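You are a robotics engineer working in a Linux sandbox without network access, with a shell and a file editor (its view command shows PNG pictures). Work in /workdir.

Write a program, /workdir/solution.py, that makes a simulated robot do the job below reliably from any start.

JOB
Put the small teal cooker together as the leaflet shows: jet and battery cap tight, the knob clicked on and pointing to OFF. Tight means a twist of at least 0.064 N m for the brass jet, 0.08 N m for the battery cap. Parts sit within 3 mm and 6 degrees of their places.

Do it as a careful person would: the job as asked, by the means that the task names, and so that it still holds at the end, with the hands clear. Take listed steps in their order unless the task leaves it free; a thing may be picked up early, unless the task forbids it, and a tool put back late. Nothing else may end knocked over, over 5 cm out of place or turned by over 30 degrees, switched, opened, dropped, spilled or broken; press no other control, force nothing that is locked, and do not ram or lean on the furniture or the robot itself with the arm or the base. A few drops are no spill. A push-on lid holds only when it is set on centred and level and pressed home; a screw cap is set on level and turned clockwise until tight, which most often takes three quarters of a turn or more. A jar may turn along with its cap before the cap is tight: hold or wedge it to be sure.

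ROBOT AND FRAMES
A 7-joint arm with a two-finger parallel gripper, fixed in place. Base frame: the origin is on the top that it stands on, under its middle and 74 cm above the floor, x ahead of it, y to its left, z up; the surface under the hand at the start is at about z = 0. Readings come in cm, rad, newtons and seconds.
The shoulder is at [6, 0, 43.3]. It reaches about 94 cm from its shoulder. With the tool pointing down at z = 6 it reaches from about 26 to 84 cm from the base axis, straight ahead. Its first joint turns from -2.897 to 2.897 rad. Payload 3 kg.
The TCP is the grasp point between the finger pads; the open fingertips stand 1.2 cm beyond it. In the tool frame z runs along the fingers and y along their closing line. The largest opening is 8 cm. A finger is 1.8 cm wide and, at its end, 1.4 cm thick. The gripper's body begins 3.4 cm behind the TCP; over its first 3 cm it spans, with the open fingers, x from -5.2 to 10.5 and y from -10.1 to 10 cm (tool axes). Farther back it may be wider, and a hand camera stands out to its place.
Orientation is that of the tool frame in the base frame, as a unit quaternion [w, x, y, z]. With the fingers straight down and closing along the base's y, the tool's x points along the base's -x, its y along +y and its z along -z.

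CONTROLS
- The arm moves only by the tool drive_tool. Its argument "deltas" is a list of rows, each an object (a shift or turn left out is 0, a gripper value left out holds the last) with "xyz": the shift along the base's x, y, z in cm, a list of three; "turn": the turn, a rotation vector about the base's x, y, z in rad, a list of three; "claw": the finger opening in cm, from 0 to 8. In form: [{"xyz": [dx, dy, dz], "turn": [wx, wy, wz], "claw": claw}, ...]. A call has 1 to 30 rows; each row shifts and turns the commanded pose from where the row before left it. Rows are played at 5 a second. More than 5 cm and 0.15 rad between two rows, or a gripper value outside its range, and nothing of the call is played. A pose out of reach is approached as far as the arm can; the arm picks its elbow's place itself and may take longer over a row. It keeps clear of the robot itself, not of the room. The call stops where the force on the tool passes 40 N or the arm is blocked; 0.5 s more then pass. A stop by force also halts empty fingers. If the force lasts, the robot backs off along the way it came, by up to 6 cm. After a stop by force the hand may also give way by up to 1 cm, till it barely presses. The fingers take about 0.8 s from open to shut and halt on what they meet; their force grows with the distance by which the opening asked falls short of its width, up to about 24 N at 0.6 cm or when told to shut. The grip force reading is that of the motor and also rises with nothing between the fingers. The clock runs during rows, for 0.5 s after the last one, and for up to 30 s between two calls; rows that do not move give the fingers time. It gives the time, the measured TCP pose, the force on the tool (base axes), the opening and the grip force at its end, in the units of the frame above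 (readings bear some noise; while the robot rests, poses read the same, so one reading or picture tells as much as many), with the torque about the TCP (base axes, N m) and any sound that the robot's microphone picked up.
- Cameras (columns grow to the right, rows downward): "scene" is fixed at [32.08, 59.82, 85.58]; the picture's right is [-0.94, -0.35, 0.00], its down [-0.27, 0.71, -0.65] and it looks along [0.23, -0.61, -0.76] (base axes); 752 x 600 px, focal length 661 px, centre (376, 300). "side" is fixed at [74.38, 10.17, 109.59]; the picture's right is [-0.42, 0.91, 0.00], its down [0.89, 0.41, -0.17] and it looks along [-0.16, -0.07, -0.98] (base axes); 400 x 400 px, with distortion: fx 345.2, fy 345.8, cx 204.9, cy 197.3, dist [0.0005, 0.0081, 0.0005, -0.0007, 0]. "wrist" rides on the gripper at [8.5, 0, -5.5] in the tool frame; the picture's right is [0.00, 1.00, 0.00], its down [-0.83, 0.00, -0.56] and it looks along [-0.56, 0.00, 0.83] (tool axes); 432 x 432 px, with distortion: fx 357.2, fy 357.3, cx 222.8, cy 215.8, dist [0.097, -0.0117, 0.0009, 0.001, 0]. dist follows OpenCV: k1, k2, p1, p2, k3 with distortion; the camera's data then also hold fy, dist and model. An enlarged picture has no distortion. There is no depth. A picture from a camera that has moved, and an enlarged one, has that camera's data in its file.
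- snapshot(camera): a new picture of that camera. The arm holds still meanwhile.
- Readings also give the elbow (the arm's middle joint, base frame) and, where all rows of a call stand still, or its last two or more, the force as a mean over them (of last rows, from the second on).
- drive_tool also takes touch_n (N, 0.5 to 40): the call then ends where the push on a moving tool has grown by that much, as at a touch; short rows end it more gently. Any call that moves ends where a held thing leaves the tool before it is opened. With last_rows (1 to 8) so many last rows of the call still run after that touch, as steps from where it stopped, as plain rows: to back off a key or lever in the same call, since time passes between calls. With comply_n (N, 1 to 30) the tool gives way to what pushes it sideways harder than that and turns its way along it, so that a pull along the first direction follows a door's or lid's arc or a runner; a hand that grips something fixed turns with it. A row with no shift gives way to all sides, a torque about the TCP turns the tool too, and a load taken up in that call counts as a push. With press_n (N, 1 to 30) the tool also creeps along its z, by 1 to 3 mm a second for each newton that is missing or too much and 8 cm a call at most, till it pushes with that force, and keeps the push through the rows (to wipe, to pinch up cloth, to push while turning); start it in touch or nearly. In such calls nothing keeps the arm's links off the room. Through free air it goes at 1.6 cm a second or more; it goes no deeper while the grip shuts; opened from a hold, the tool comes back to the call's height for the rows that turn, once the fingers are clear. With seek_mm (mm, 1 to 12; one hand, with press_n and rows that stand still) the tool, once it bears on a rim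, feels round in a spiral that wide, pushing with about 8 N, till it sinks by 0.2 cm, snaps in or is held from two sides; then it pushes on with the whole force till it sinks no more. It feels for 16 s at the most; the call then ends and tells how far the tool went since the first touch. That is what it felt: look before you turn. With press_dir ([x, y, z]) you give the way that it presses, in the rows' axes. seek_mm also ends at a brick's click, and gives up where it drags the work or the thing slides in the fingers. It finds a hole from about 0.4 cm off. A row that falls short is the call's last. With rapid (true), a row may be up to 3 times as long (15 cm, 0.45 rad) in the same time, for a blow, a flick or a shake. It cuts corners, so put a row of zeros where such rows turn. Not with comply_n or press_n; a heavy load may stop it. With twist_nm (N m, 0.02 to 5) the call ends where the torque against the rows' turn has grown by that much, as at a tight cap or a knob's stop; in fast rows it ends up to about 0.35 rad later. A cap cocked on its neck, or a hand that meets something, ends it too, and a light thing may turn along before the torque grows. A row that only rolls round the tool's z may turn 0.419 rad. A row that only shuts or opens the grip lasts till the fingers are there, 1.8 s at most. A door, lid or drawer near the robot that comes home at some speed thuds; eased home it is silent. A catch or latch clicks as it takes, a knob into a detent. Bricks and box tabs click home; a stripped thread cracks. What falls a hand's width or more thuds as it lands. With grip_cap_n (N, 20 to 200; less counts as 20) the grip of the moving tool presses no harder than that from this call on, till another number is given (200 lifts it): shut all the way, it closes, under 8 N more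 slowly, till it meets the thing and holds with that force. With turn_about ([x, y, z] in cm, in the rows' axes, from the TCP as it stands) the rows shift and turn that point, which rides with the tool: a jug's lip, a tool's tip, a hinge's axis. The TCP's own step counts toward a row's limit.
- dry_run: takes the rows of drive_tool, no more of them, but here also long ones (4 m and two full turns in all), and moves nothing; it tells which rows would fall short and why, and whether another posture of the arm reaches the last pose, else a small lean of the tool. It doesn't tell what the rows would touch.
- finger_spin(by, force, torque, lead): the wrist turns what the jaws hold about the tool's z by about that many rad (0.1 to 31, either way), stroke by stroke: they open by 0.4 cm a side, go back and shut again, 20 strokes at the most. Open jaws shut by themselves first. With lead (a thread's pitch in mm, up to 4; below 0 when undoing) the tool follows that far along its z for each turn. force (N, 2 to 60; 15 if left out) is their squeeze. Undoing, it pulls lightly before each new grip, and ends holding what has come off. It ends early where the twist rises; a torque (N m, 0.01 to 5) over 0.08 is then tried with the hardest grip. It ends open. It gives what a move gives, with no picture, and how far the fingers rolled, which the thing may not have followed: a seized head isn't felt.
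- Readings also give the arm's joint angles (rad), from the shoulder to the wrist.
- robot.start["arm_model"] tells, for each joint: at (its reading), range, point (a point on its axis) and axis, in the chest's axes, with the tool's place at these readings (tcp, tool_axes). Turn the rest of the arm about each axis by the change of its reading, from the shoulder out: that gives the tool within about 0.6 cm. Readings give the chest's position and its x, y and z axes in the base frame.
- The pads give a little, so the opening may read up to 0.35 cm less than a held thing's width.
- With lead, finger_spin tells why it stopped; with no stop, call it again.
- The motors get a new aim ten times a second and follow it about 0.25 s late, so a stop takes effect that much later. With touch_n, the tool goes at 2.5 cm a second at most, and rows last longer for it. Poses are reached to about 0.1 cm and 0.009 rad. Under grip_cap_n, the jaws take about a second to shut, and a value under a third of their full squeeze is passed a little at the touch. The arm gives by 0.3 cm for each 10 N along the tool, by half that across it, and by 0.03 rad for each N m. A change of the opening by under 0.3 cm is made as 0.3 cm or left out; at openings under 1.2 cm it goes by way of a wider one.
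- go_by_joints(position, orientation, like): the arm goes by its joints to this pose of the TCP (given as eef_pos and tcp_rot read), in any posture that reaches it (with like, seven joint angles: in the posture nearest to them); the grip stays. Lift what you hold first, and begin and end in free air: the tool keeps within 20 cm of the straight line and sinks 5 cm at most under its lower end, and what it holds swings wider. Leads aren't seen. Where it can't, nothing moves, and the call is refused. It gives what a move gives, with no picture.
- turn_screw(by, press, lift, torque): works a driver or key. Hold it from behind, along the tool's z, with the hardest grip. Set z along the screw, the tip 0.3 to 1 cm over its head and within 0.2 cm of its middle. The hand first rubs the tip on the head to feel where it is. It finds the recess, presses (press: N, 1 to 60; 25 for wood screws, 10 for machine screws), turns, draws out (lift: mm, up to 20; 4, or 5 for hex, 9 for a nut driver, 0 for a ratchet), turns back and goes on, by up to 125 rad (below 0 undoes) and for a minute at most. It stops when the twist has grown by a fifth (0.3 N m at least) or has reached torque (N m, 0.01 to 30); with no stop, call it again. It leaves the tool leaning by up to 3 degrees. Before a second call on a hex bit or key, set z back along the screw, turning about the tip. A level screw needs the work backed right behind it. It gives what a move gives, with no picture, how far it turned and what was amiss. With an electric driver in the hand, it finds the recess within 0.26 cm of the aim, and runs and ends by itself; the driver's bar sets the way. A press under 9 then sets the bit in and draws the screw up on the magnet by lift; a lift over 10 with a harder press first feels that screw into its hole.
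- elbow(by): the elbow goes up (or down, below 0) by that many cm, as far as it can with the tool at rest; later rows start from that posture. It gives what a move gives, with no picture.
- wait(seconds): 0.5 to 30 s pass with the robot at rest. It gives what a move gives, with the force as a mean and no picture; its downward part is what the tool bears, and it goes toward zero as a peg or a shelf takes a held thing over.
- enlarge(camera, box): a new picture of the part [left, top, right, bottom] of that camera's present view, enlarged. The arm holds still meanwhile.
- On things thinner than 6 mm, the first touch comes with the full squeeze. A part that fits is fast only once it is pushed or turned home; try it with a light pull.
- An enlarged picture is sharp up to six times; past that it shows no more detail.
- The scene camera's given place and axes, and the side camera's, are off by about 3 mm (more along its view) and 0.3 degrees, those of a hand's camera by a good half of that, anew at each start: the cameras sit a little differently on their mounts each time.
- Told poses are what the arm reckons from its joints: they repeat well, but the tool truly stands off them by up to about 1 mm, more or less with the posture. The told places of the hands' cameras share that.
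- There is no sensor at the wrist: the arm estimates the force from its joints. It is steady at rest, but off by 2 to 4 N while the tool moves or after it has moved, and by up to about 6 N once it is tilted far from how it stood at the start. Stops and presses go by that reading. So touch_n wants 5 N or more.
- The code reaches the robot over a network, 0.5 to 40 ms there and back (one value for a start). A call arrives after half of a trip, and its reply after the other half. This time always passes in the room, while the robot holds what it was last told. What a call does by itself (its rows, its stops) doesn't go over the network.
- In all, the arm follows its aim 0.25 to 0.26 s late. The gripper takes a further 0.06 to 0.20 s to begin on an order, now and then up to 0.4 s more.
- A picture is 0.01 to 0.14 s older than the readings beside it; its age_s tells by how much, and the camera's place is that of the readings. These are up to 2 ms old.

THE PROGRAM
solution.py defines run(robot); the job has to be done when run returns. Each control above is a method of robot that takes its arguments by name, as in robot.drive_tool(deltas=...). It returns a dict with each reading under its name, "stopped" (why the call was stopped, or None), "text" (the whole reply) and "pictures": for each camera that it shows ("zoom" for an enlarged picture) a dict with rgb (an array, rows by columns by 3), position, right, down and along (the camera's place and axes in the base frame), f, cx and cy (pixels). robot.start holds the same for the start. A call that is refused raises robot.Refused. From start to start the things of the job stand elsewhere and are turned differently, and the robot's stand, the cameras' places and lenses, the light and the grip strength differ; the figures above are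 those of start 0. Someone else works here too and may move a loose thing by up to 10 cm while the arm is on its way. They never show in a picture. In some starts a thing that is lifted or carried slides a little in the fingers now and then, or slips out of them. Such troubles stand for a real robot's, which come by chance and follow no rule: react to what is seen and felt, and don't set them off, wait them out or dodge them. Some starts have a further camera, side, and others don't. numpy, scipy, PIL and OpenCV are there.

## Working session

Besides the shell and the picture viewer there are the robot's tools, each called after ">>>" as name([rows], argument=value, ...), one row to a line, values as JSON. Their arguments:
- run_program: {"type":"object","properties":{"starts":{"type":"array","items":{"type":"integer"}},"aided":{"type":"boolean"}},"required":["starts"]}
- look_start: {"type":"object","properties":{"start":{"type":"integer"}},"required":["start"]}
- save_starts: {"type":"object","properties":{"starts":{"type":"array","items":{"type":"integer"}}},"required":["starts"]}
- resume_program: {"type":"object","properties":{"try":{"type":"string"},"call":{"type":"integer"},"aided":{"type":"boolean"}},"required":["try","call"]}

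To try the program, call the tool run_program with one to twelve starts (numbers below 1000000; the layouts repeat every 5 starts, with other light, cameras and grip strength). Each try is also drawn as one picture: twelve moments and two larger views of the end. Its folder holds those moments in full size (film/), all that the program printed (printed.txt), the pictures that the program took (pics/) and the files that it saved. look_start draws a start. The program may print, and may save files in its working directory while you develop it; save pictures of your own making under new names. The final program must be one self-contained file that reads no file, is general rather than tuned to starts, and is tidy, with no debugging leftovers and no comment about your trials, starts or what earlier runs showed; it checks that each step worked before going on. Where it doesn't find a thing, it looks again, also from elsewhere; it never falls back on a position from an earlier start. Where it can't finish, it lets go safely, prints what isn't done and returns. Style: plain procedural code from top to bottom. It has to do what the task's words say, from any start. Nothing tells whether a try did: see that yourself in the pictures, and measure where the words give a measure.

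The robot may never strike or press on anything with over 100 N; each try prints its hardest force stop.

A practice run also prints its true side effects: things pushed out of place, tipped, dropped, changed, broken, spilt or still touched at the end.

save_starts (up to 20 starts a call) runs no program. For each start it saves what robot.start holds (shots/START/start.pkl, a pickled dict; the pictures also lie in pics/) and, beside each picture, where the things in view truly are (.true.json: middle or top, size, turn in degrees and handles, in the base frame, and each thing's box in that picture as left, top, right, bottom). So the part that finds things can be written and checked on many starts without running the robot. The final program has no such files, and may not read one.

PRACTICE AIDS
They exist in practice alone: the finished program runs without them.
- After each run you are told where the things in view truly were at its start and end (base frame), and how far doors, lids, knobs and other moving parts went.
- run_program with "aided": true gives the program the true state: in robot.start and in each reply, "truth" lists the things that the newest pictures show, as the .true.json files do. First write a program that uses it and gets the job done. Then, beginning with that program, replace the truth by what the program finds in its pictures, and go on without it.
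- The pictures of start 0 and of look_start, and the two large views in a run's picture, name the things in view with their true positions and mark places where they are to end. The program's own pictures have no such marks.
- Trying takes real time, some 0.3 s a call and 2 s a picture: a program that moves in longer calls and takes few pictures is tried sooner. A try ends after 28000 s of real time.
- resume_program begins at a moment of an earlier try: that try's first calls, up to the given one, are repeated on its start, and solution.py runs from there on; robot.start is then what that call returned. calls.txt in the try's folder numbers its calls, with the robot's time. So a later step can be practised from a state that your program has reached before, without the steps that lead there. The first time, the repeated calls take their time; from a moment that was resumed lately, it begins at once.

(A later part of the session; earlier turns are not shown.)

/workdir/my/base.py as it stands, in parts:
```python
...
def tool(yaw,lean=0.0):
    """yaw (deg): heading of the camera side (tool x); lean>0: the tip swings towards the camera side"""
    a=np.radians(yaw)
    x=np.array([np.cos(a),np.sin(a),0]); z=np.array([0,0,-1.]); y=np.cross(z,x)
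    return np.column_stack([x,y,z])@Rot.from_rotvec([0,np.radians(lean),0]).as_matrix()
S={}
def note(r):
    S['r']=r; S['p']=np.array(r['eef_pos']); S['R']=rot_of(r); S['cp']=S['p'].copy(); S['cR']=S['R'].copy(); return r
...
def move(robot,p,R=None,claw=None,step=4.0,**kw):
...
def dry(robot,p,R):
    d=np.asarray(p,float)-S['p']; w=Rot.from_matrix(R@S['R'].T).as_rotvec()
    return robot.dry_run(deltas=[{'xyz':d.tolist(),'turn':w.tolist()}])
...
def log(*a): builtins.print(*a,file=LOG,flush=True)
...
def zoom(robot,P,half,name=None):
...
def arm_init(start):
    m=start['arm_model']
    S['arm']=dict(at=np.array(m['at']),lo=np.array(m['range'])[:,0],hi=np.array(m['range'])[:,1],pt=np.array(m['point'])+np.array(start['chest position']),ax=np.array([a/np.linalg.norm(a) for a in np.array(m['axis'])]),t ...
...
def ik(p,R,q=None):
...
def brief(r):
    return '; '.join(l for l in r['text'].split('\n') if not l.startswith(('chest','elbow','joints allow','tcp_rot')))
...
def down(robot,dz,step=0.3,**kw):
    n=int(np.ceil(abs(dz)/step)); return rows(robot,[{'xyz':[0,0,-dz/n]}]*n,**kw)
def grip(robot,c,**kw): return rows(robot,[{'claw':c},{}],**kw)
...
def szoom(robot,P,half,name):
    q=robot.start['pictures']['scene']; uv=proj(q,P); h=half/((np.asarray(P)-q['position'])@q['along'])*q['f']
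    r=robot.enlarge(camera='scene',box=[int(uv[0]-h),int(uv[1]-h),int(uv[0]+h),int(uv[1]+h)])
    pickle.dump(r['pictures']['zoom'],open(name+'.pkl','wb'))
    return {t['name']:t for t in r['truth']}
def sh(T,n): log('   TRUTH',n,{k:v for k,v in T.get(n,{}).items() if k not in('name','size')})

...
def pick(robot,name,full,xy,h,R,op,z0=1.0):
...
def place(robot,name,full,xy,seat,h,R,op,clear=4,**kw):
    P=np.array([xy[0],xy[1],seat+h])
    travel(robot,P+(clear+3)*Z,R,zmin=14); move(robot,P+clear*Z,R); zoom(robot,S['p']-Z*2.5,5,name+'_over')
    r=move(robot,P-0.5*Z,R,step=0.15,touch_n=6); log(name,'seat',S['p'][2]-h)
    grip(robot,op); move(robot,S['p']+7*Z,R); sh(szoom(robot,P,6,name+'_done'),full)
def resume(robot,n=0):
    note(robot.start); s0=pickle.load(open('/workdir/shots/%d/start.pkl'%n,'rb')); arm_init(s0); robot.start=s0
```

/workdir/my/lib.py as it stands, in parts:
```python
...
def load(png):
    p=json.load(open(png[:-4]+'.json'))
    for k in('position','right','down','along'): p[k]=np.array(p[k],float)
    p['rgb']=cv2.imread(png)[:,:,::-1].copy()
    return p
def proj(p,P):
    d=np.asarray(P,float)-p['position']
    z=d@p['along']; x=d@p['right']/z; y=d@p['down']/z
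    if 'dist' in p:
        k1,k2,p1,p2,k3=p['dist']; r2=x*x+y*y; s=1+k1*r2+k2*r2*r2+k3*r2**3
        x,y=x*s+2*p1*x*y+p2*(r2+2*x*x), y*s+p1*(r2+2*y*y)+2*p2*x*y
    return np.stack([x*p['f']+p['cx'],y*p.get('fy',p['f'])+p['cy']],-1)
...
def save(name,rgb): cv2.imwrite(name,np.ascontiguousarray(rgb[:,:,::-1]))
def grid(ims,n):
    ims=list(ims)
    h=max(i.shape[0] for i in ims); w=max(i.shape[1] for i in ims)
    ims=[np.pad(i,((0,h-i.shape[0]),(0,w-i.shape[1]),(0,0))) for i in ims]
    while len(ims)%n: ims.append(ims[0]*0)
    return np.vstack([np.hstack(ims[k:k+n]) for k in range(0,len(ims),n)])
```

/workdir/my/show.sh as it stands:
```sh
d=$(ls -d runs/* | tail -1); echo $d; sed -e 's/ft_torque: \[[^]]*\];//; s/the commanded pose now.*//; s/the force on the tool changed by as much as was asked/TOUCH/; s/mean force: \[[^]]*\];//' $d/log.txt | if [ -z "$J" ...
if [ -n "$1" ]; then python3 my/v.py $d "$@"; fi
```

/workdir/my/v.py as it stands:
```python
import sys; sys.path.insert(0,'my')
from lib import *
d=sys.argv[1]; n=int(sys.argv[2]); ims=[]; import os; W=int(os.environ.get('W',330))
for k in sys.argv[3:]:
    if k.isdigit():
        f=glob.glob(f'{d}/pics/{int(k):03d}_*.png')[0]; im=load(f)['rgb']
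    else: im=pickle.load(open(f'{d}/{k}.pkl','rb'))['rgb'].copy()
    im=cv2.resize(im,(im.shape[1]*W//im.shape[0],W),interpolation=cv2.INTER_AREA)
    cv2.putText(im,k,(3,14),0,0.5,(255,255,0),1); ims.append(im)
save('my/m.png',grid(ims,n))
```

```bash
cd /workdir; cat > my/t.py <<'E'
import sys,os; sys.path.insert(0,'my'); os.chdir('/tmp')
sys.path.insert(0,'/workdir/my')
from base import *
s=pickle.load(open('/workdir/shots/0/start.pkl','rb')); arm_init(s)
np.set_printoptions(precision=2,suppress=True,linewidth=150)
for P in ([63.25,-4.61,9.3],[40.3,-47,9.3]):
  az=np.degrees(np.arctan2(P[1],P[0]-6)); print(P,az)
  for rel in range(0,360,30):
    for lean in (45,):
        q,e1,e2,m=ik(np.array(P),tool(az+180+rel,lean))
        print(rel,lean,q,round(e1,2),round(e2,2),round(m,2))
for P in ([15.4,11,4.5],[17,-3.2,4.5]):
  for lean in (30,35,40,45,50,55):
    q,e1,e2,m=ik(np.array(P),tool(180,lean)); print(P,lean,q,round(e1,2),round(e2,2),round(m,2))
E
python3 my/t.py; ls runs/012_start0 runs/013_start0; tail -20 runs/012_start0/calls.txt | cut -c1-200
```

```text
[63.25, -4.61, 9.3] -4.603753072261917
0 45 [-0.08  1.11 -0.    1.21  0.    1.61  0.  ] 0.0 0.0 0.62
30 45 [ 0.02  1.05 -0.    1.33 -0.29  1.51 -0.29] 0.0 0.0 0.68
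60 45 [ 0.09  0.92 -0.    1.6  -0.61  1.25 -0.49] 0.0 0.0 0.81
90 45 [ 0.1   0.8  -0.    1.86 -1.01  0.96 -0.58] 0.0 0.0 0.93
120 45 [ 0.04  0.72 -0.    2.04 -1.56  0.71 -0.56] 0.0 0.0 1.0
150 45 [ 0.45  0.95 -0.27  2.2   0.72 -0.58 -2.92] 0.91 0.04 0.0
180 45 [-0.08  0.89  0.    2.31  0.   -0.58 -3.14] 5.89 0.26 0.0
210 45 [-0.59  0.95  0.25  2.19 -0.73 -0.58 -3.34] 1.13 0.05 0.0
240 45 [-0.2   0.72  0.    2.04  1.56  0.71  0.56] 0.0 0.0 1.0
270 45 [-0.26  0.8   0.    1.86  1.01  0.96  0.59] 0.0 0.0 0.93
300 45 [-0.25  0.92  0.    1.6   0.61  1.25  0.49] 0.0 0.0 0.81
330 45 [-0.18  1.05  0.    1.33  0.29  1.51  0.29] 0.0 0.0 0.68
[40.3, -47, 9.3] -53.878509295749836
0 45 [-0.94  1.14 -0.    1.15 -0.    1.64  0.  ] 0.0 0.0 0.59
30 45 [-0.84  1.07 -0.    1.28 -0.29  1.53 -0.29] 0.0 0.0 0.65
60 45 [-0.77  0.94 -0.    1.56 -0.61  1.27 -0.5 ] 0.0 0.0 0.79
90 45 [-0.76  0.81 -0.    1.84 -1.    0.97 -0.6 ] 0.0 0.0 0.91
120 45 [-0.82  0.73 -0.    2.02 -1.55  0.71 -0.58] 0.0 0.0 1.0
150 45 [-0.43  0.95 -0.26  2.17  0.75 -0.58 -2.96] 0.73 0.03 0.0
180 45 [-0.94  0.89  0.    2.28  0.   -0.58 -3.14] 5.46 0.24 0.0
210 45 [-1.43  0.95  0.23  2.16 -0.76 -0.58 -3.29] 0.97 0.04 0.0
240 45 [-1.06  0.73  0.    2.02  1.55  0.71  0.58] 0.0 0.0 1.0
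270 45 [-1.12  0.81  0.    1.84  1.    0.97  0.6 ] 0.0 0.0 0.91
300 45 [-1.11  0.94  0.    1.56  0.61  1.27  0.5 ] 0.0 0.0 0.79
330 45 [-1.04  1.07  0.    1.28  0.29  1.53  0.3 ] 0.0 0.0 0.65
[15.4, 11, 4.5] 30 [ 0.81  0.58  0.05  2.86  1.4   0.37 -0.6 ] 0.0 0.0 0.18
[15.4, 11, 4.5] 35 [ 0.75  0.59  0.03  2.85  1.19  0.43 -0.47] 0.0 0.0 0.19
[15.4, 11, 4.5] 40 [ 0.67  0.6   0.03  2.83  1.    0.49 -0.36] 0.0 0.0 0.21
[15.4, 11, 4.5] 45 [ 0.61  0.62  0.03  2.8   0.85  0.57 -0.28] 0.0 0.0 0.24
[15.4, 11, 4.5] 50 [ 0.55  0.64  0.02  2.76  0.73  0.65 -0.22] 0.0 0.0 0.28
[15.4, 11, 4.5] 55 [ 0.51  0.68  0.02  2.71  0.64  0.74 -0.17] 0.0 0.0 0.32
[17, -3.2, 4.5] 30 [-0.03  0.61 -0.12  3.03 -0.11  0.03 -0.04] 0.0 0.0 0.01
[17, -3.2, 4.5] 35 [-0.07  0.6  -0.12  2.97 -0.25  0.18  0.07] 0.0 0.0 0.06
[17, -3.2, 4.5] 40 [-0.13  0.6  -0.07  2.92 -0.3   0.32  0.11] 0.0 0.0 0.12
[17, -3.2, 4.5] 45 [-0.16  0.62 -0.04  2.87 -0.27  0.44  0.1 ] 0.0 0.0 0.17
[17, -3.2, 4.5] 50 [-0.16  0.64 -0.02  2.81 -0.23  0.56  0.08] 0.0 0.0 0.23
[17, -3.2, 4.5] 55 [-0.15  0.68 -0.01  2.75 -0.2   0.67  0.06] 0.0 0.0 0.28
runs/012_start0:
bat0.pkl
bat1.pkl
bat2.pkl
bat2s.pkl
bat3.pkl
bat3s.pkl
bat4.pkl
calls.txt
cup_done.pkl
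cup_held.pkl
cup_over.pkl
disc_done.pkl
disc_held.pkl
disc_over.pkl
dish_done.pkl
dish_held.pkl
dish_over.pkl
film
film.png
log.txt
pics
printed.txt
ring_done.pkl
ring_held.pkl
ring_over.pkl
solution.py

runs/013_start0:
bat_done.pkl
bat_over.pkl
calls.txt
cap0_done.pkl
cap0_over.pkl
cap2_held.pkl
cap_held.pkl
cap_on.pkl
cap_over.pkl
dial_done.pkl
dial_held.pkl
dial_over.pkl
film
film.png
h0.pkl
hand0.pkl
hand1.pkl
hp0.pkl
hp1.pkl
log.txt
pics
printed.txt
solution.py
120 258.1 s drive_tool
121 258.1 s enlarge
122 261.6 s drive_tool
123 262.8 s drive_tool
124 263.8 s drive_tool
125 263.8 s enlarge
126 266.8 s drive_tool
127 266.8 s enlarge
128 267.8 s drive_tool
129 267.8 s enlarge
130 270.1 s drive_tool
131 270.2 s enlarge
132 270.2 s enlarge
133 271.6 s drive_tool
134 273.7 s drive_tool
135 273.7 s enlarge
136 273.8 s enlarge
137 275.7 s drive_tool
138 276.6 s drive_tool
139 276.7 s enlarge
```

```bash
cd /workdir; cat >> my/base.py <<'E'
def must(r,p=None):
    assert r is not None and not r['stopped'], 'stopped'
    if p is not None: assert np.linalg.norm(S['p']-p)<0.3, ('off',S['p'],p)
_travel=travel
def travel(robot,p,R,**kw):
    r=_travel(robot,p,R,**kw); must(r,np.asarray(p,float)); log('   J',np.round(r['joint angles'],2)); return r
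def azim(P): return np.degrees(np.arctan2(P[1],P[0]-6))
E
cat > my/e1.py <<'E'
def run(robot):
    resume(robot)
    BT=[63.25,-4.61]; ST=[53.24,5.15]; B=[48.62,-9.63]
    move(robot,[30,11,18],tool(180,50))
    R=tool(azim(BT)+180,50)
    travel(robot,[BT[0],BT[1],18],R,zmin=20)
    place(robot,'bat','spark battery',BT,4.0,4.0,R,2.6,clear=4.5)
    R=tool(azim([20,16])+180,25); pick(robot,'cap','battery cap',[20,16],2.3,R,5)
    move(robot,[26,16,16],R)
    R=tool(azim(BT)+180,25)
    P=np.array([*BT,0]); travel(robot,P+15*Z,R,zmin=15); move(robot,P+12*Z,R); zoom(robot,P+9*Z,4,'cap_over')
    move(robot,P+8*Z,R,step=0.15,touch_n=6); log('cap seat',S['p'][2]-2.3); zoom(robot,P+8*Z,4,'cap_on')
    z=S['p'][2]
    grip(robot,4.2); move(robot,S['p']+4*Z,R); sh(szoom(robot,P+8*Z,5,'h'),'battery cap'); zoom(robot,P+8*Z,4,'cap_left')
    R=tool(azim(BT)+180,0); move(robot,P+(z+4)*Z,R); move(robot,P+(z-0.3)*Z,R,touch_n=6,step=0.4); grip(robot,0)
    for k in range(3):
        r=note(robot.finger_spin(by=20,force=15,torque=0.13,lead=2.0)); log(brief(r))
        sh(szoom(robot,P+8*Z,5,'h%d'%k),'battery cap')
        if r['stopped']: break
    move(robot,S['p']+8*Z)
    # hand shape
    for k,yaw in enumerate((170,80)):
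        travel(robot,[55,12,20],tool(yaw),claw=8); szoom(robot,[55,12,30],19,'hand%d'%k); pickle.dump((S['p'],S['R']),open('hp%d.pkl'%k,'wb'))
E
cat my/base.py my/e1.py > solution.py
```

```text
(no output)
```

>>> resume_program(try="012_start0", call=139, aided=true)

```text
start 0: the program ran to its end; ended at 325 s after 37 calls; force stops 0; side effects: none; picture: runs/014_start0/film.png
truly, at the start (base frame, cm): small teal cooker middle [49.9, -8.3, 4.2], turned 136.0 degrees; mixing tube middle [39.9, 11.6, 3.1], turned 138.0 degrees; copper air collar middle [33.7, 16.9, 1.7], turned 138.0 degrees; spill dish middle [27.7, 5.4, 1.8], turned 138.0 degrees; burner cup middle [26.2, 22.3, 2.1], turned 138.0 degrees; brass flame ring middle [42.1, 19.8, 1.9], turned 138.0 degrees; black burner disc middle [35.0, 25.9, 1.7], turned 138.0 degrees; black pot rest middle [65.6, -31.6, 4.3], turned 135.0 degrees; spark battery middle [15.4, 11.0, 3.5], turned 138.0 degrees; chrome dial ring middle [83.0, -25.7, 1.5], turned 135.0 degrees; brass jet middle [71.0, -13.7, 1.9], turned 135.0 degrees; battery cap middle [20.0, 16.0, 2.4], turned 138.0 degrees; pointer knob middle [76.9, -19.6, 2.3], turned 135.0 degrees; cooker leaflet middle [29.3, -29.4, 13.3], turned 132.0 degrees
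truly, at the end (base frame, cm): small teal cooker middle [49.9, -8.3, 4.2], turned 136.0 degrees; mixing tube middle [48.5, -9.7, 6.1], turned 139.0 degrees; copper air collar middle [48.6, -9.7, 5.1], turned 139.0 degrees; spill dish middle [48.6, -9.6, 6.3], turned 139.0 degrees; burner cup middle [48.6, -9.7, 8.3], turned 138.0 degrees; brass flame ring middle [48.6, -9.6, 9.6], turned 138.0 degrees; black burner disc middle [48.7, -9.7, 10.5], turned 138.0 degrees; black pot rest middle [65.6, -31.6, 4.3], turned 135.0 degrees; spark battery middle [63.3, -4.7, 6.5], turned 135.0 degrees; chrome dial ring middle [83.0, -25.7, 1.5], turned 135.0 degrees; battery cap middle [20.0, 16.0, 2.4], turned 138.0 degrees; pointer knob middle [76.9, -19.6, 2.3], turned 135.0 degrees; cooker parts board middle [30.0, 14.0, 1.1], turned 138.0 degrees
```

```bash
cd /workdir; sh my/show.sh 4 bat_over bat_done cap_held cap_over cap_on cap_left h h0
```

```text
runs/014_start0
   J [-0.29  1.05  0.33  1.14 -0.22  1.87  0.13]
   J [-0.28  1.1   0.32  1.12 -0.23  1.84  0.13]
STOP time_s: 288.0; eef_pos: [63.25, -4.61, 9.29]; contact_force: [2.0, 0.7, 3.4];  opening: 1.33; grip_force: 23.9; ; stopped in row 24: TOUCH; 
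bat seat 5.289999999999999
    {} time_s: 289.1; eef_pos: [63.25, -4.61, 9.28]; contact_force: [2.2, 0.5, 2.9];   opening: 2.65; grip_force: 0.0; 
   TRUTH spark battery {'centre': [63.3, -4.6, 6.5], 'yaw': 135.0, 'tilt': 0, 'foot_top_z': [4.0, 9.0]}
   J [ 0.07  0.41  0.53  2.88 -0.74  0.46  0.51]
OFF (array([-0.01, -0.02,  2.1 ]), array([-0.001,  0.004, -0.001]))
OFF (array([ 0.  , -0.06,  3.49]), array([0.002, 0.003, 0.   ]))
    {} time_s: 298.3; eef_pos: [20.01, 15.94, 6.79]; contact_force: [2.5, 0.0, 1.3];   opening: 0.0; grip_force: 18.8; 
cap held time_s: 300.5; eef_pos: [19.97, 15.97, 7.29]; contact_force: [1.9, 0.6, -0.6];   opening: 0.0; grip_force: 19.2; 
   J [-0.4   0.77  0.36  1.7  -0.27  1.17  0.17]
STOP time_s: 309.2; eef_pos: [63.34, -4.58, 10.47]; contact_force: [1.8, 0.1, -0.1];  opening: 0.0; grip_force: 18.8; ; stopped in row 13: TOUCH; 
cap seat 8.170000000000002
    {} time_s: 310.6; eef_pos: [63.25, -4.58, 10.49]; contact_force: [2.0, -0.6, 1.0];   opening: 4.21; grip_force: 0.0; 
   TRUTH battery cap {'centre': [20.0, 16.0, 2.4], 'yaw': 138.0, 'tilt': 0, 'foot_top_z': [1.0, 3.8]}
    {} time_s: 316.8; eef_pos: [63.26, -4.62, 10.26]; contact_force: [1.0, -0.6, 0.6];   opening: 0.0; grip_force: 18.6; 
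time_s: 318.8; eef_pos: [63.26, -4.62, 10.26]; contact_force: [1.1, -0.5, 0.5];   opening: 0.0; grip_force: 18.5; ; fingers rolled: 0.0; strokes: 0; stopped: the jaws are shut, and hold nothing
   TRUTH battery cap {'centre': [20.0, 16.0, 2.4], 'yaw': 138.0, 'tilt': 0, 'foot_top_z': [1.0, 3.8]}
   J [-0.2   0.32  0.41  2.38 -0.27  0.48  0.61]
   J [ 0.08  0.29  0.15  2.38 -0.1   0.47  2.05]
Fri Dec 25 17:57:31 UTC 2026
```

View /workdir/my/m.png

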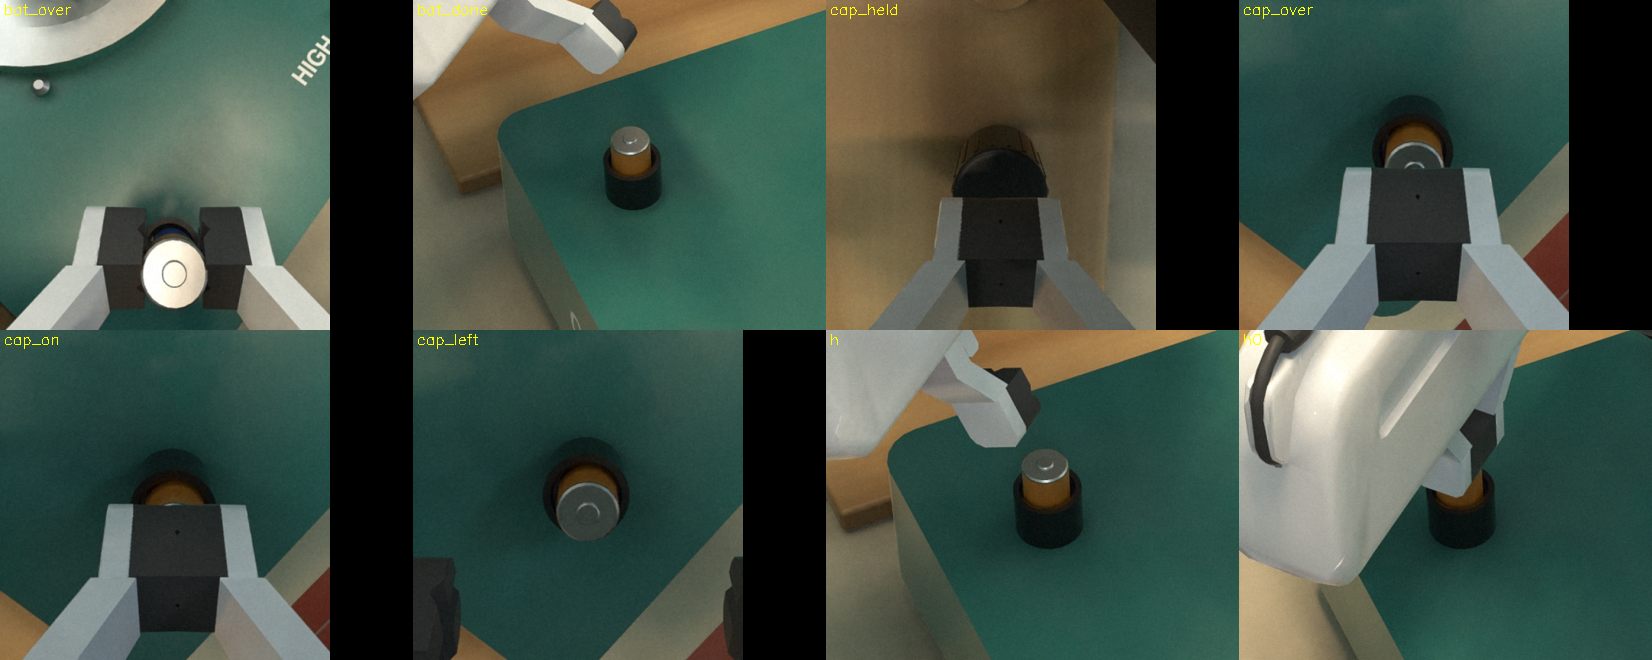

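```bash
cd /workdir; cat > my/e1.py <<'E'
def run(robot):
    note(robot.start); arm_init(robot.start)
    travel(robot,[45,0,32],tool(180,20))
    travel(robot,[32,8,14],tool(180,35))
    def test(P,R):
        r=dry(robot,np.array(P,float),R); return r
    first=True
    for name,P in (('cap',[20,16,3.3]),('cap',[23.8,-3.1,3.3]),('bat',[15.1,12.4,4.6]),('bat',[17,-3.2,4.6]),('bat',[14.5,12.4,4.6])):
        log(name,P)
        for yaw in (140,160,170,180,190,200,220):
            s=''
            for lean in (15,20,25,30,35,40,45,50,55,60,70):
                r=test(P,tool(yaw,lean))
                ok='would fall short' not in r
                if not ok and first: log(r['text']); first=False
                if not ok and lean in (35,50) and yaw==180: log(r['text'])
                s+=' %2d'%lean if ok else '  .'
            log(yaw,s)
    log(robot.wait(seconds=0.5)['time_s'])
E
cat my/base.py my/e1.py > solution.py
```

```text
(no output)
```

>>> run_program(starts=[0])

```text
start 0: the program ran to its end; ended at 17 s after 388 calls; force stops 0; side effects: none; picture: runs/015_start0/film.png
truly, at the start (base frame, cm): small teal cooker middle [49.9, -8.3, 4.2], turned 136.0 degrees; mixing tube middle [39.9, 11.6, 3.1], turned 138.0 degrees; copper air collar middle [33.7, 16.9, 1.7], turned 138.0 degrees; spill dish middle [27.7, 5.4, 1.8], turned 138.0 degrees; burner cup middle [26.2, 22.3, 2.1], turned 138.0 degrees; brass flame ring middle [42.1, 19.8, 1.9], turned 138.0 degrees; black burner disc middle [35.0, 25.9, 1.7], turned 138.0 degrees; black pot rest middle [65.6, -31.6, 4.3], turned 135.0 degrees; spark battery middle [15.4, 11.0, 3.5], turned 138.0 degrees; chrome dial ring middle [83.0, -25.7, 1.5], turned 135.0 degrees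; brass jet middle [71.0, -13.7, 1.9], turned 135.0 degrees; battery cap middle [20.0, 16.0, 2.4], turned 138.0 degrees; pointer knob middle [76.9, -19.6, 2.3], turned 135.0 degrees; cooker leaflet middle [29.3, -29.4, 13.3], turned 132.0 degrees
truly, at the end (base frame, cm): small teal cooker middle [49.9, -8.3, 4.2], turned 136.0 degrees; mixing tube middle [39.9, 11.6, 3.1], turned 138.0 degrees; copper air collar middle [33.7, 16.9, 1.7], turned 138.0 degrees; spill dish middle [27.7, 5.4, 1.8], turned 138.0 degrees; burner cup middle [26.2, 22.3, 2.1], turned 138.0 degrees; brass flame ring middle [42.1, 19.8, 1.9], turned 138.0 degrees; black burner disc middle [35.0, 25.9, 1.7], turned 138.0 degrees; black pot rest middle [65.6, -31.6, 4.3], turned 135.0 degrees; spark battery middle [15.4, 11.0, 3.5], turned 138.0 degrees; chrome dial ring middle [83.0, -25.7, 1.5], turned 135.0 degrees; brass jet middle [71.0, -13.7, 1.9], turned 135.0 degrees; battery cap middle [20.0, 16.0, 2.4], turned 138.0 degrees; pointer knob middle [76.9, -19.6, 2.3], turned 135.0 degrees; cooker parts board middle [30.0, 14.0, 1.1], turned 138.0 degrees; cooker leaflet middle [29.3, -29.4, 13.3], turned 132.0 degrees
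```

```bash
cd /workdir; C=500 sh my/show.sh
```

```text
runs/015_start0
   J [ 0.44 -0.12 -0.44  2.46 -0.05  1.14  0.04]
   J [ 0.6   0.26 -0.33  2.69  0.31  0.83 -0.03]
cap [20, 16, 3.3]
would fall short: row 1 (row 1: the arm would meet the robot's body; short by 1.5 cm and 0.07 rad; no clear posture reaches the last pose from here; it does with the tool turned by [-0.017, 0.262, 0.052] rad about the base axes)
140   .  .  .  . 35 40 45 50 55 60 70
160  15 20 25 30 35 40 45 50 55 60 70
170  15 20 25 30 35 40 45 50 55 60 70
180  15 20 25 30 35 40 45 50 55 60 70
190  15 20 25 30 35 40 45 50 55 60 70
200  15 20 25 30 35 40 45 50 55 60 70
220   . 20 25 30 35 40 45 50 55 60 70
cap [23.8, -3.1, 3.3]
140  15 20 25 30 35 40 45 50 55 60 70
160  15 20 25 30 35 40 45 50 55 60 70
170  15 20 25 30 35 40 45 50 55 60 70
180  15 20 25 30 35 40 45 50 55 60 70
190  15 20 25 30 35 40 45 50 55 60 70
200  15 20 25 30 35 40 45 50 55 60 70
220  15 20 25 30 35 40 45 50 55 60 70
bat [15.1, 12.4, 4.6]
140   .  .  .  .  .  .  .  .  .  .  .
160   .  .  .  .  .  .  .  .  .  .  .
170   .  .  .  .  .  . 45 50 55 60 70
180   . 20 25 30 35 40 45 50 55 60 70
190   .  .  .  .  .  . 45 50 55 60 70
200   .  .  .  .  .  .  .  .  .  . 70
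220   .  .  .  .  .  .  .  .  .  .  .
bat [17, -3.2, 4.6]
140   .  .  .  .  .  .  .  .  .  .  .
160   .  .  .  .  .  .  .  . 55 60 70
170   .  .  .  .  .  .  .  . 55 60 70
would fall short: row 1 (row 1: the arm would meet the robot's body; short by 5.9 cm and 0.0 rad; no clear posture reaches the last pose from here; it does with the tool turned by [0.0, 0.524, 0.0] rad about the base axes)
would fall short: row 1 (row 1: the arm would meet the robot's body; short by 2.6 cm and 0.035 rad; no clear posture reaches the last pose from here; it does with the tool turned by [-0.122, 0.192, 0.14] rad about the base axes)
180   .  .  .  .  .  .  .  .  . 60 70
190   .  .  .  .  .  .  .  .  . 60 70
200   .  .  .  .  .  .  .  .  . 60 70
220   .  .  .  .  .  .  .  .  .  .  .
bat [14.5, 12.4, 4.6]
140   .  .  .  .  .  .  .  .  .  .  .
160   .  .  .  .  .  .  .  .  .  .  .
170   .  .  .  .  .  .  .  .  . 60 70
180   .  .  .  . 35 40 45 50 55 60 70
190   .  .  .  .  .  .  .  .  . 60 70
200   .  .  .  .  .  .  .  .  .  .  .
220   .  .  .  .  .  .  .  .  .  .  .
17.1
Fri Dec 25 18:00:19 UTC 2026
```

```bash
cd /workdir; python3 - <<'E'
import sys; sys.path.insert(0,'my')
from lib import *
ims=[]
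for k in (0,1):
    p=pickle.load(open(f'runs/014_start0/hand{k}.pkl','rb')); P,R=pickle.load(open(f'runs/014_start0/hp{k}.pkl','rb'))
    im=p['rgb'].copy()
    def line(a,b,c):
        u=proj(p,np.array([P+R@np.array(a),P+R@np.array(b)])).astype(int); cv2.line(im,tuple(u[0]),tuple(u[1]),c,1)
    for z in(-3.4,-6.4):
        c=[(-5.2,-10.1,z),(10.5,-10.1,z),(10.5,10,z),(-5.2,10,z)]
        for i in range(4): line(c[i],c[(i+1)%4],(255,0,0) if z>-4 else (255,255,0))
    line((0,0,0),(0,0,-25),(0,255,0)); line((8.5,0,-5.5),(0,0,0),(0,0,255))
    ims.append(im)
save('my/m.png',grid(ims,2))
E
```

```text
(no output)
```

View /workdir/my/m.png

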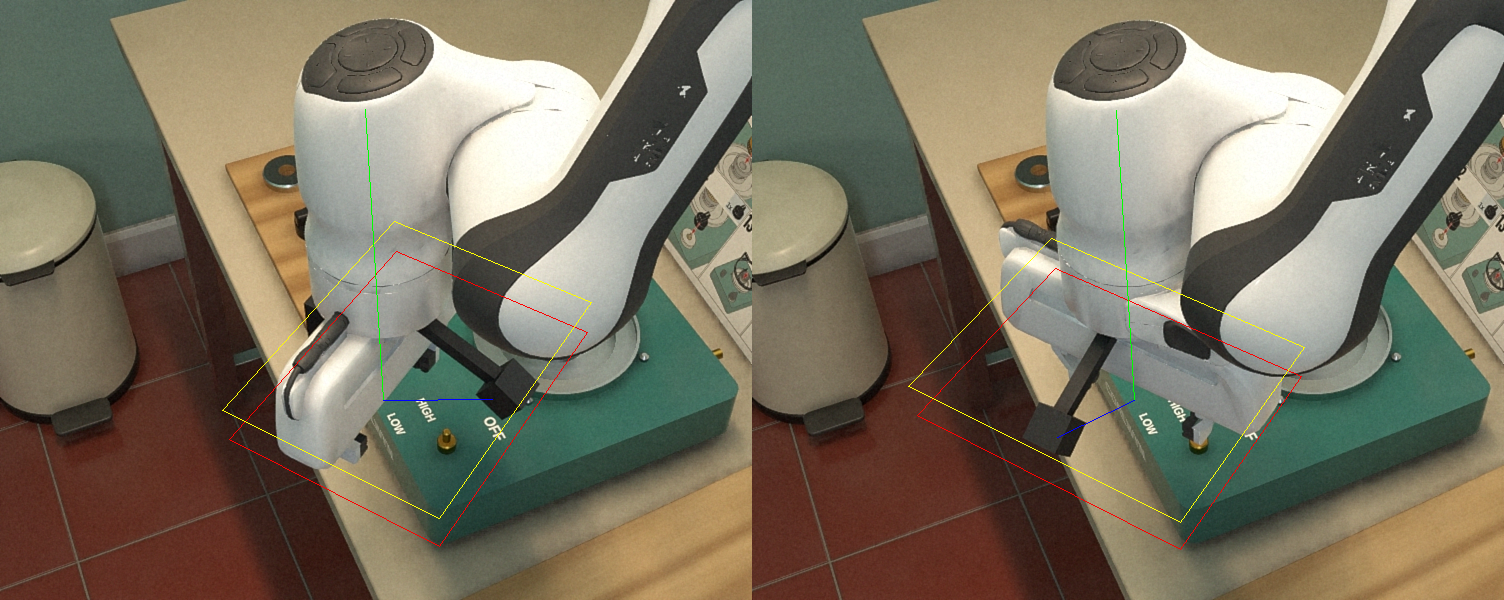

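```bash
cd /workdir; sed -n '138,152p' runs/014_start0/calls.txt; cat > my/e1.py <<'E'
def run(robot):
    resume(robot)
    BT=[63.25,-4.61]; ST=[53.24,5.15]; B=[48.62,-9.63]
    R=tool(180,28); pick(robot,'cap','battery cap',[20,16],2.3,R,5)
    assert S['r']['opening']>2
    move(robot,[26,16,16],R)
    R=tool(azim(BT)+180,28)
    P=np.array([*BT,0]); travel(robot,P+15*Z,R,zmin=15); move(robot,P+12*Z,R); zoom(robot,P+9*Z,4,'cap_over')
    move(robot,P+8*Z,R,step=0.15,touch_n=6); log('cap seat',S['p'][2]-2.3); zoom(robot,P+8*Z,4,'cap_on')
    z=S['p'][2]
    grip(robot,4.2); move(robot,S['p']+4*Z,R); sh(szoom(robot,P+8*Z,5,'h'),'battery cap'); zoom(robot,P+8*Z,4,'cap_left')
    R=tool(azim(BT)+180,0); move(robot,P+(z+4)*Z,R); move(robot,P+(z-0.1)*Z,R,touch_n=6,step=0.4); grip(robot,0)
    for k in range(3):
        r=note(robot.finger_spin(by=20,force=15,torque=0.13,lead=2.0)); log(brief(r))
        sh(szoom(robot,P+8*Z,5,'h%d'%k),'battery cap')
        if r['stopped']: break
    move(robot,S['p']+8*Z)
    R=tool(-18,28); pick(robot,'dial','chrome dial ring',[83.05,-25.66],1.6,R,7.2); log(brief(S['r']))
    assert S['r']['opening']>2
    move(robot,[78,-22,16],R)
    R=tool(azim(ST)+90,28)
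    place(robot,'dial','chrome dial ring',ST,6.2,1.6,R,6.6,clear=3); log(brief(S['r']))
E
cat my/base.py my/e1.py > solution.py
```

```text
138 276.6 s drive_tool
139 276.7 s enlarge
140 277.8 s drive_tool
141 281.0 s drive_tool
142 281.7 s drive_tool
143 282.6 s drive_tool
144 282.6 s enlarge
145 288.0 s drive_tool
146 289.1 s drive_tool
147 290.2 s drive_tool
148 290.3 s enlarge
149 294.6 s drive_tool
150 295.6 s drive_tool
151 296.5 s drive_tool
152 296.5 s snapshot
```

>>> resume_program(try="014_start0", call=147, aided=true)

```text
start 0: the program ran to its end; ended at 436 s after 43 calls; force stops 0; side effects: none; picture: runs/016_start0/film.png
truly, at the start (base frame, cm): small teal cooker middle [49.9, -8.3, 4.2], turned 136.0 degrees; mixing tube middle [39.9, 11.6, 3.1], turned 138.0 degrees; copper air collar middle [33.7, 16.9, 1.7], turned 138.0 degrees; spill dish middle [27.7, 5.4, 1.8], turned 138.0 degrees; burner cup middle [26.2, 22.3, 2.1], turned 138.0 degrees; brass flame ring middle [42.1, 19.8, 1.9], turned 138.0 degrees; black burner disc middle [35.0, 25.9, 1.7], turned 138.0 degrees; black pot rest middle [65.6, -31.6, 4.3], turned 135.0 degrees; spark battery middle [15.4, 11.0, 3.5], turned 138.0 degrees; chrome dial ring middle [83.0, -25.7, 1.5], turned 135.0 degrees; brass jet middle [71.0, -13.7, 1.9], turned 135.0 degrees; battery cap middle [20.0, 16.0, 2.4], turned 138.0 degrees; pointer knob middle [76.9, -19.6, 2.3], turned 135.0 degrees; cooker leaflet middle [29.3, -29.4, 13.3], turned 132.0 degrees
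truly, at the end (base frame, cm): small teal cooker middle [49.9, -8.3, 4.2], turned 136.0 degrees; spill dish middle [48.6, -9.6, 6.3], turned 139.0 degrees; brass flame ring middle [48.6, -9.6, 9.6], turned 138.0 degrees; black burner disc middle [48.7, -9.7, 10.5], turned 138.0 degrees; black pot rest middle [65.6, -31.6, 4.3], turned 135.0 degrees; chrome dial ring middle [53.2, 5.2, 6.7], turned -111.0 degrees; pointer knob middle [76.9, -19.6, 2.3], turned 135.0 degrees; cooker parts board middle [30.0, 14.0, 1.1], turned 138.0 degrees; cooker parts board middle [69.4, -27.7, 0.5], turned 135.0 degrees; cooker leaflet middle [29.3, -29.4, 13.3], turned 132.0 degrees
```

```bash
cd /workdir; sh my/show.sh 5 cap_held cap_over cap_on cap_left h h0 dial_held dial_over dial_done
```

```text
runs/016_start0
   J [-0.06  0.42  0.58  2.95  0.08  0.27  0.45]
    {} time_s: 299.0; eef_pos: [20.03, 15.97, 3.26]; contact_force: [0.5, -0.4, 2.0];   opening: 2.83; grip_force: 24.0; 
cap held time_s: 302.2; eef_pos: [20.03, 15.96, 7.25]; contact_force: [1.8, 0.4, -0.4];   opening: 2.83; grip_force: 24.2; 
   J [-0.37  0.8   0.34  1.65 -0.25  1.24  0.16]
STOP time_s: 312.1; eef_pos: [63.31, -4.65, 9.47]; contact_force: [1.0, 1.1, 1.8];  opening: 2.83; grip_force: 24.0; ; stopped in row 18: TOUCH; 
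cap seat 7.170000000000001
    {} time_s: 313.3; eef_pos: [63.23, -4.67, 9.48]; contact_force: [1.6, 1.6, 1.9];   opening: 4.23; grip_force: 0.1; 
   TRUTH battery cap {'centre': [63.3, -4.7, 8.6], 'yaw': 133.0, 'tilt': 0, 'foot_top_z': [7.2, 10.0]}
    {} time_s: 319.6; eef_pos: [63.22, -4.64, 9.45]; contact_force: [1.5, -1.5, -0.6];   opening: 2.83; grip_force: 23.6; 
time_s: 382.6; eef_pos: [63.28, -4.64, 8.83]; contact_force: [0.1, -0.5, 1.1];   opening: 4.44; grip_force: 0.1; ; fingers rolled: 18.151; strokes: 7
   TRUTH battery cap {'centre': [63.3, -4.7, 8.0], 'yaw': 169.0, 'tilt': 0, 'foot_top_z': [6.6, 9.4]}
time_s: 404.0; eef_pos: [63.26, -4.64, 8.8]; contact_force: [2.4, -1.3, 0.4];   opening: 4.44; grip_force: 0.1; ; fingers rolled: 0.384; strokes: 2; stopped: the twist at the wrist rose to the torque asked for
   TRUTH battery cap {'centre': [63.3, -4.7, 8.0], 'yaw': 136.0, 'tilt': 0, 'foot_top_z': [6.6, 9.4]}
   J [-0.62  1.28  0.39  1.16 -0.83  0.33 -2.69]
    {} time_s: 414.9; eef_pos: [83.05, -25.66, 2.58]; contact_force: [0.4, 0.8, -0.7];   opening: 5.13; grip_force: 23.9; 
dial held time_s: 417.7; eef_pos: [83.04, -25.68, 6.63]; contact_force: [0.8, 0.4, -0.9];   opening: 5.13; grip_force: 24.6; 
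time_s: 416.2; eef_pos: [83.04, -25.72, 6.67]; contact_force: [1.2, 0.0, -0.9];  opening: 5.13; grip_force: 23.9; 
   J [-0.24  0.45  0.25  2.35  0.78  0.55  0.74]
STOP time_s: 434.1; eef_pos: [53.21, 5.15, 7.75]; contact_force: [0.7, -0.8, 1.3];  opening: 5.13; grip_force: 23.8; ; stopped in row 24: TOUCH; 
dial seat 6.15
    {} time_s: 435.4; eef_pos: [53.2, 5.15, 7.75]; contact_force: [0.5, -0.3, 1.8];   opening: 6.65; grip_force: 0.1; 
   TRUTH chrome dial ring {'centre': [53.2, 5.2, 6.7], 'yaw': -111.0, 'tilt': 0, 'foot_top_z': [6.2, 7.1]}
time_s: 436.4; eef_pos: [53.26, 5.21, 14.76]; contact_force: [1.4, 1.3, 0.4];  opening: 6.65; grip_force: 0.0; 
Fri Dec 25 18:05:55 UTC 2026
```

View /workdir/my/m.png

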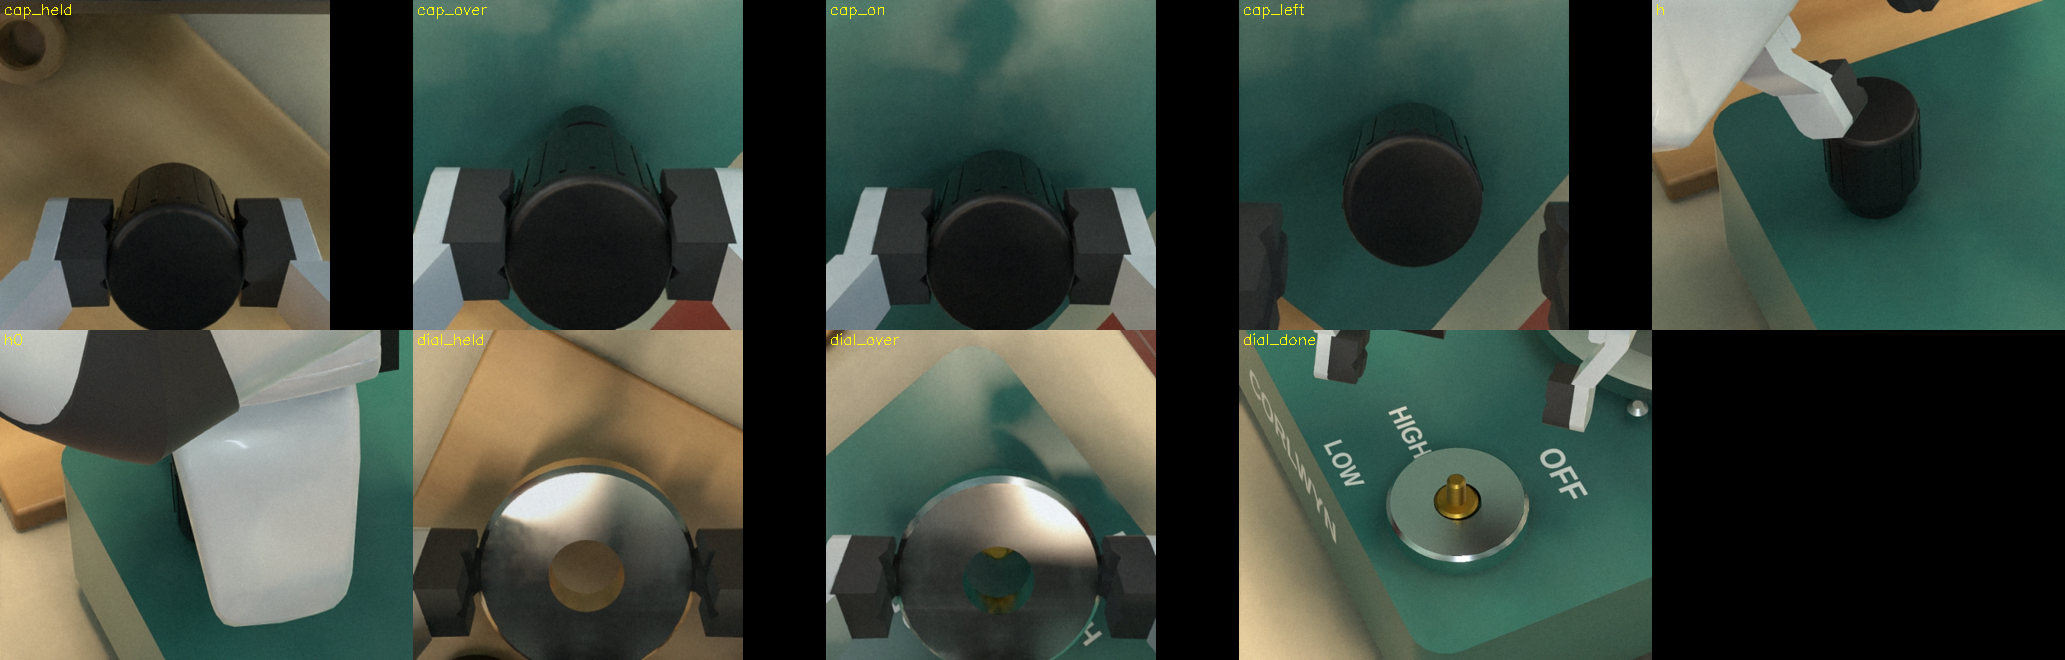

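```bash
cd /workdir; ls runs/00[2-6]_start*/*.pkl | xargs -n1 basename | tr '\n' ' '; ls runs/002_start1/pics runs/003_start1/pics runs/004_start0/pics | tr '\n' ' '; python3 - <<'E'
import sys; sys.path.insert(0,'my')
from lib import *
ims=[pickle.load(open(f,'rb'))['rgb'] for f in sorted(glob.glob('runs/006_start0/rest_*.pkl')+glob.glob('runs/006_start0/knob_*.pkl'))]
save('my/m.png',grid(ims,3))
E
```

```text
battery_side.pkl battery_top.pkl cap_side.pkl cap_top.pkl collar_side.pkl collar_top.pkl cooker_top.pkl cup_side.pkl cup_top.pkl disc_side.pkl disc_top.pkl dish_side.pkl dish_top.pkl ring_side.pkl ring_top.pkl tube_side.pkl tube_top.pkl battery_side.pkl boss_side.pkl boss_side2.pkl boss_top.pkl btube_side.pkl btube_side2.pkl btube_top.pkl cap_side.pkl collar_side.pkl cup_side.pkl dial_side.pkl dial_top.pkl disc_side.pkl dish_side.pkl jet_side.pkl jet_top.pkl knob_side.pkl knob_top.pkl rest_side.pkl rest_top.pkl ring_side.pkl stem_side.pkl stem_side2.pkl stem_top.pkl stud_side.pkl stud_side2.pkl stud_top.pkl tube_side.pkl runs/002_start1/pics: 000_scene.json 000_scene.png 000_side.json 000_side.png 000_wrist.json 000_wrist.png  runs/003_start1/pics: 000_scene.json 000_scene.png 000_side.json 000_side.png 000_wrist.json 000_wrist.png 001_zoom.json 001_zoom.png 002_zoom.json 002_zoom.png 003_zoom.json 003_zoom.png 004_zoom.json 004_zoom.png 005_zoom.json 005_zoom.png 006_zoom.json 006_zoom.png 007_zoom.json 007_zoom.png 008_zoom.json 008_zoom.png 009_zoom.json 009_zoom.png 010_zoom.json 010_zoom.png  runs/004_start0/pics: 000_scene.json 000_scene.png 000_side.json 000_side.png 000_wrist.json 000_wrist.png 
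```

View /workdir/my/m.png

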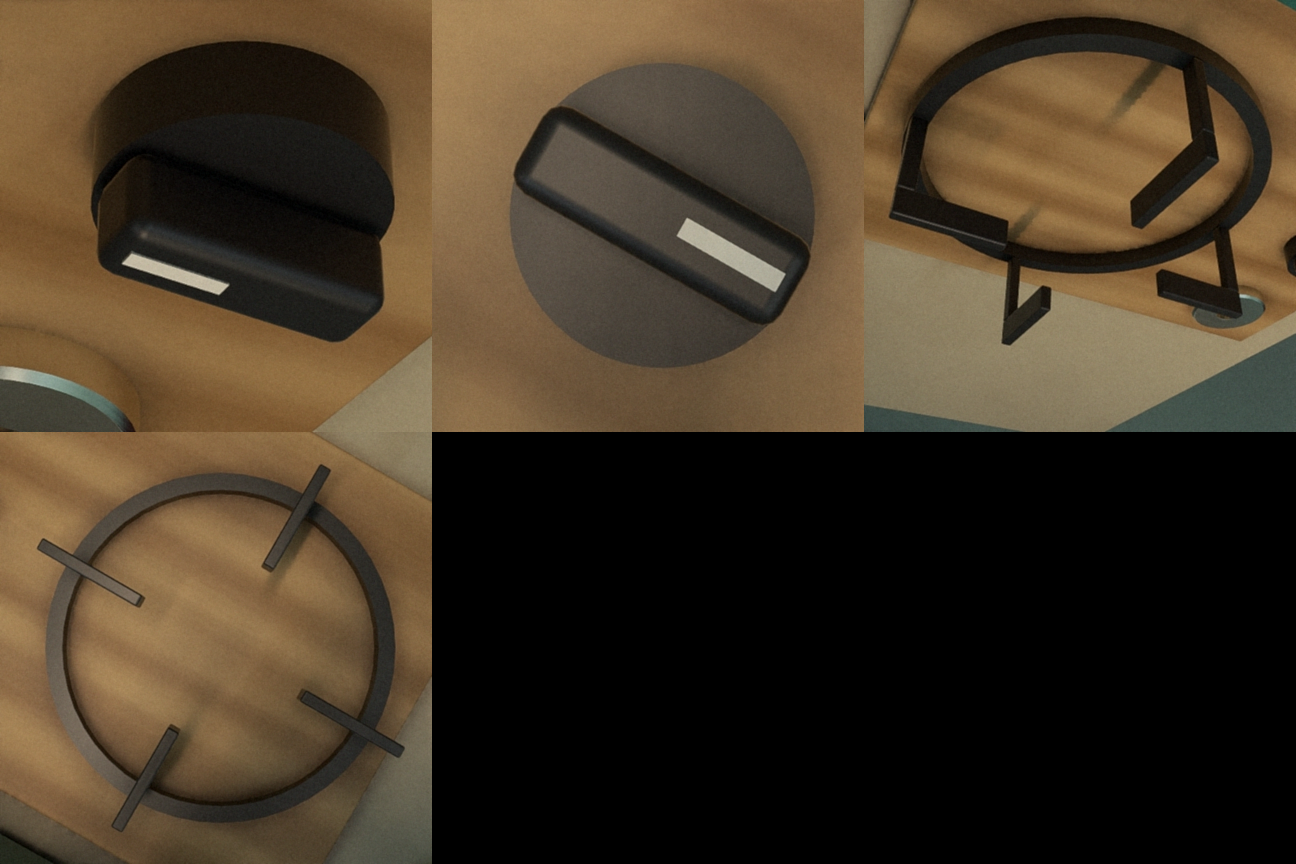

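```bash
cd /workdir; tail -3 runs/016_start0/calls.txt; cat > my/e1.py <<'E'
def run(robot):
    resume(robot)
    BT=[63.25,-4.61]; ST=[53.24,5.15]; B=np.array([48.62,-9.63])
    R=tool(225); pick(robot,'knob','pointer knob',[76.9,-19.6],2.65,R,3.5)
    assert S['r']['opening']>1
    move(robot,[76,-19,16],R)
    R=tool(226); P=np.array([*ST,0]); travel(robot,P+15*Z,R,zmin=15); move(robot,P+12*Z,R); zoom(robot,P+9*Z,4,'knob_over')
    move(robot,P+8*Z,R,step=0.15,touch_n=6); log('knob seat',S['p'][2]-2.65); zoom(robot,P+8*Z,4,'knob_on')
    for k in range(14):
        r=down(robot,0.12); 
        if r['contact_force'][2]>30 or r['stopped']: break
    sh(szoom(robot,P+8*Z,5,'knob_h'),'pointer knob')
    move(robot,S['p']+0.7*Z,R,step=0.1,touch_n=6); log(brief(S['r']))
    grip(robot,3); move(robot,S['p']+8*Z,R);  sh(szoom(robot,P+8*Z,5,'knob_h2'),'pointer knob'); zoom(robot,P+8*Z,4,'knob_left')
    C=np.array([65.6,-31.6]); a=np.radians(135); xy=C+5.2*np.array([np.cos(a),np.sin(a)])
    R=tool(135); P=np.array([*xy,7.3])
    travel(robot,P+8*Z,R,zmin=18,claw=3); move(robot,P,R,step=0.5,touch_n=6); log(brief(robot.wait(seconds=1))); zoom(robot,P,3,'rest0'); grip(robot,0)
    move(robot,P+3*Z,R,step=0.3); log(brief(robot.wait(seconds=1))); zoom(robot,P+3*Z,12,'rest1'); sh(szoom(robot,[*C,7],14,'rest2'),'black pot rest')
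    log(brief(robot.wait(seconds=5))); sh(szoom(robot,[*C,7],14,'rest3'),'black pot rest')
E
cat my/base.py my/e1.py > solution.py
```

```text
188 435.4 s drive_tool
189 436.4 s drive_tool
190 436.5 s enlarge
```

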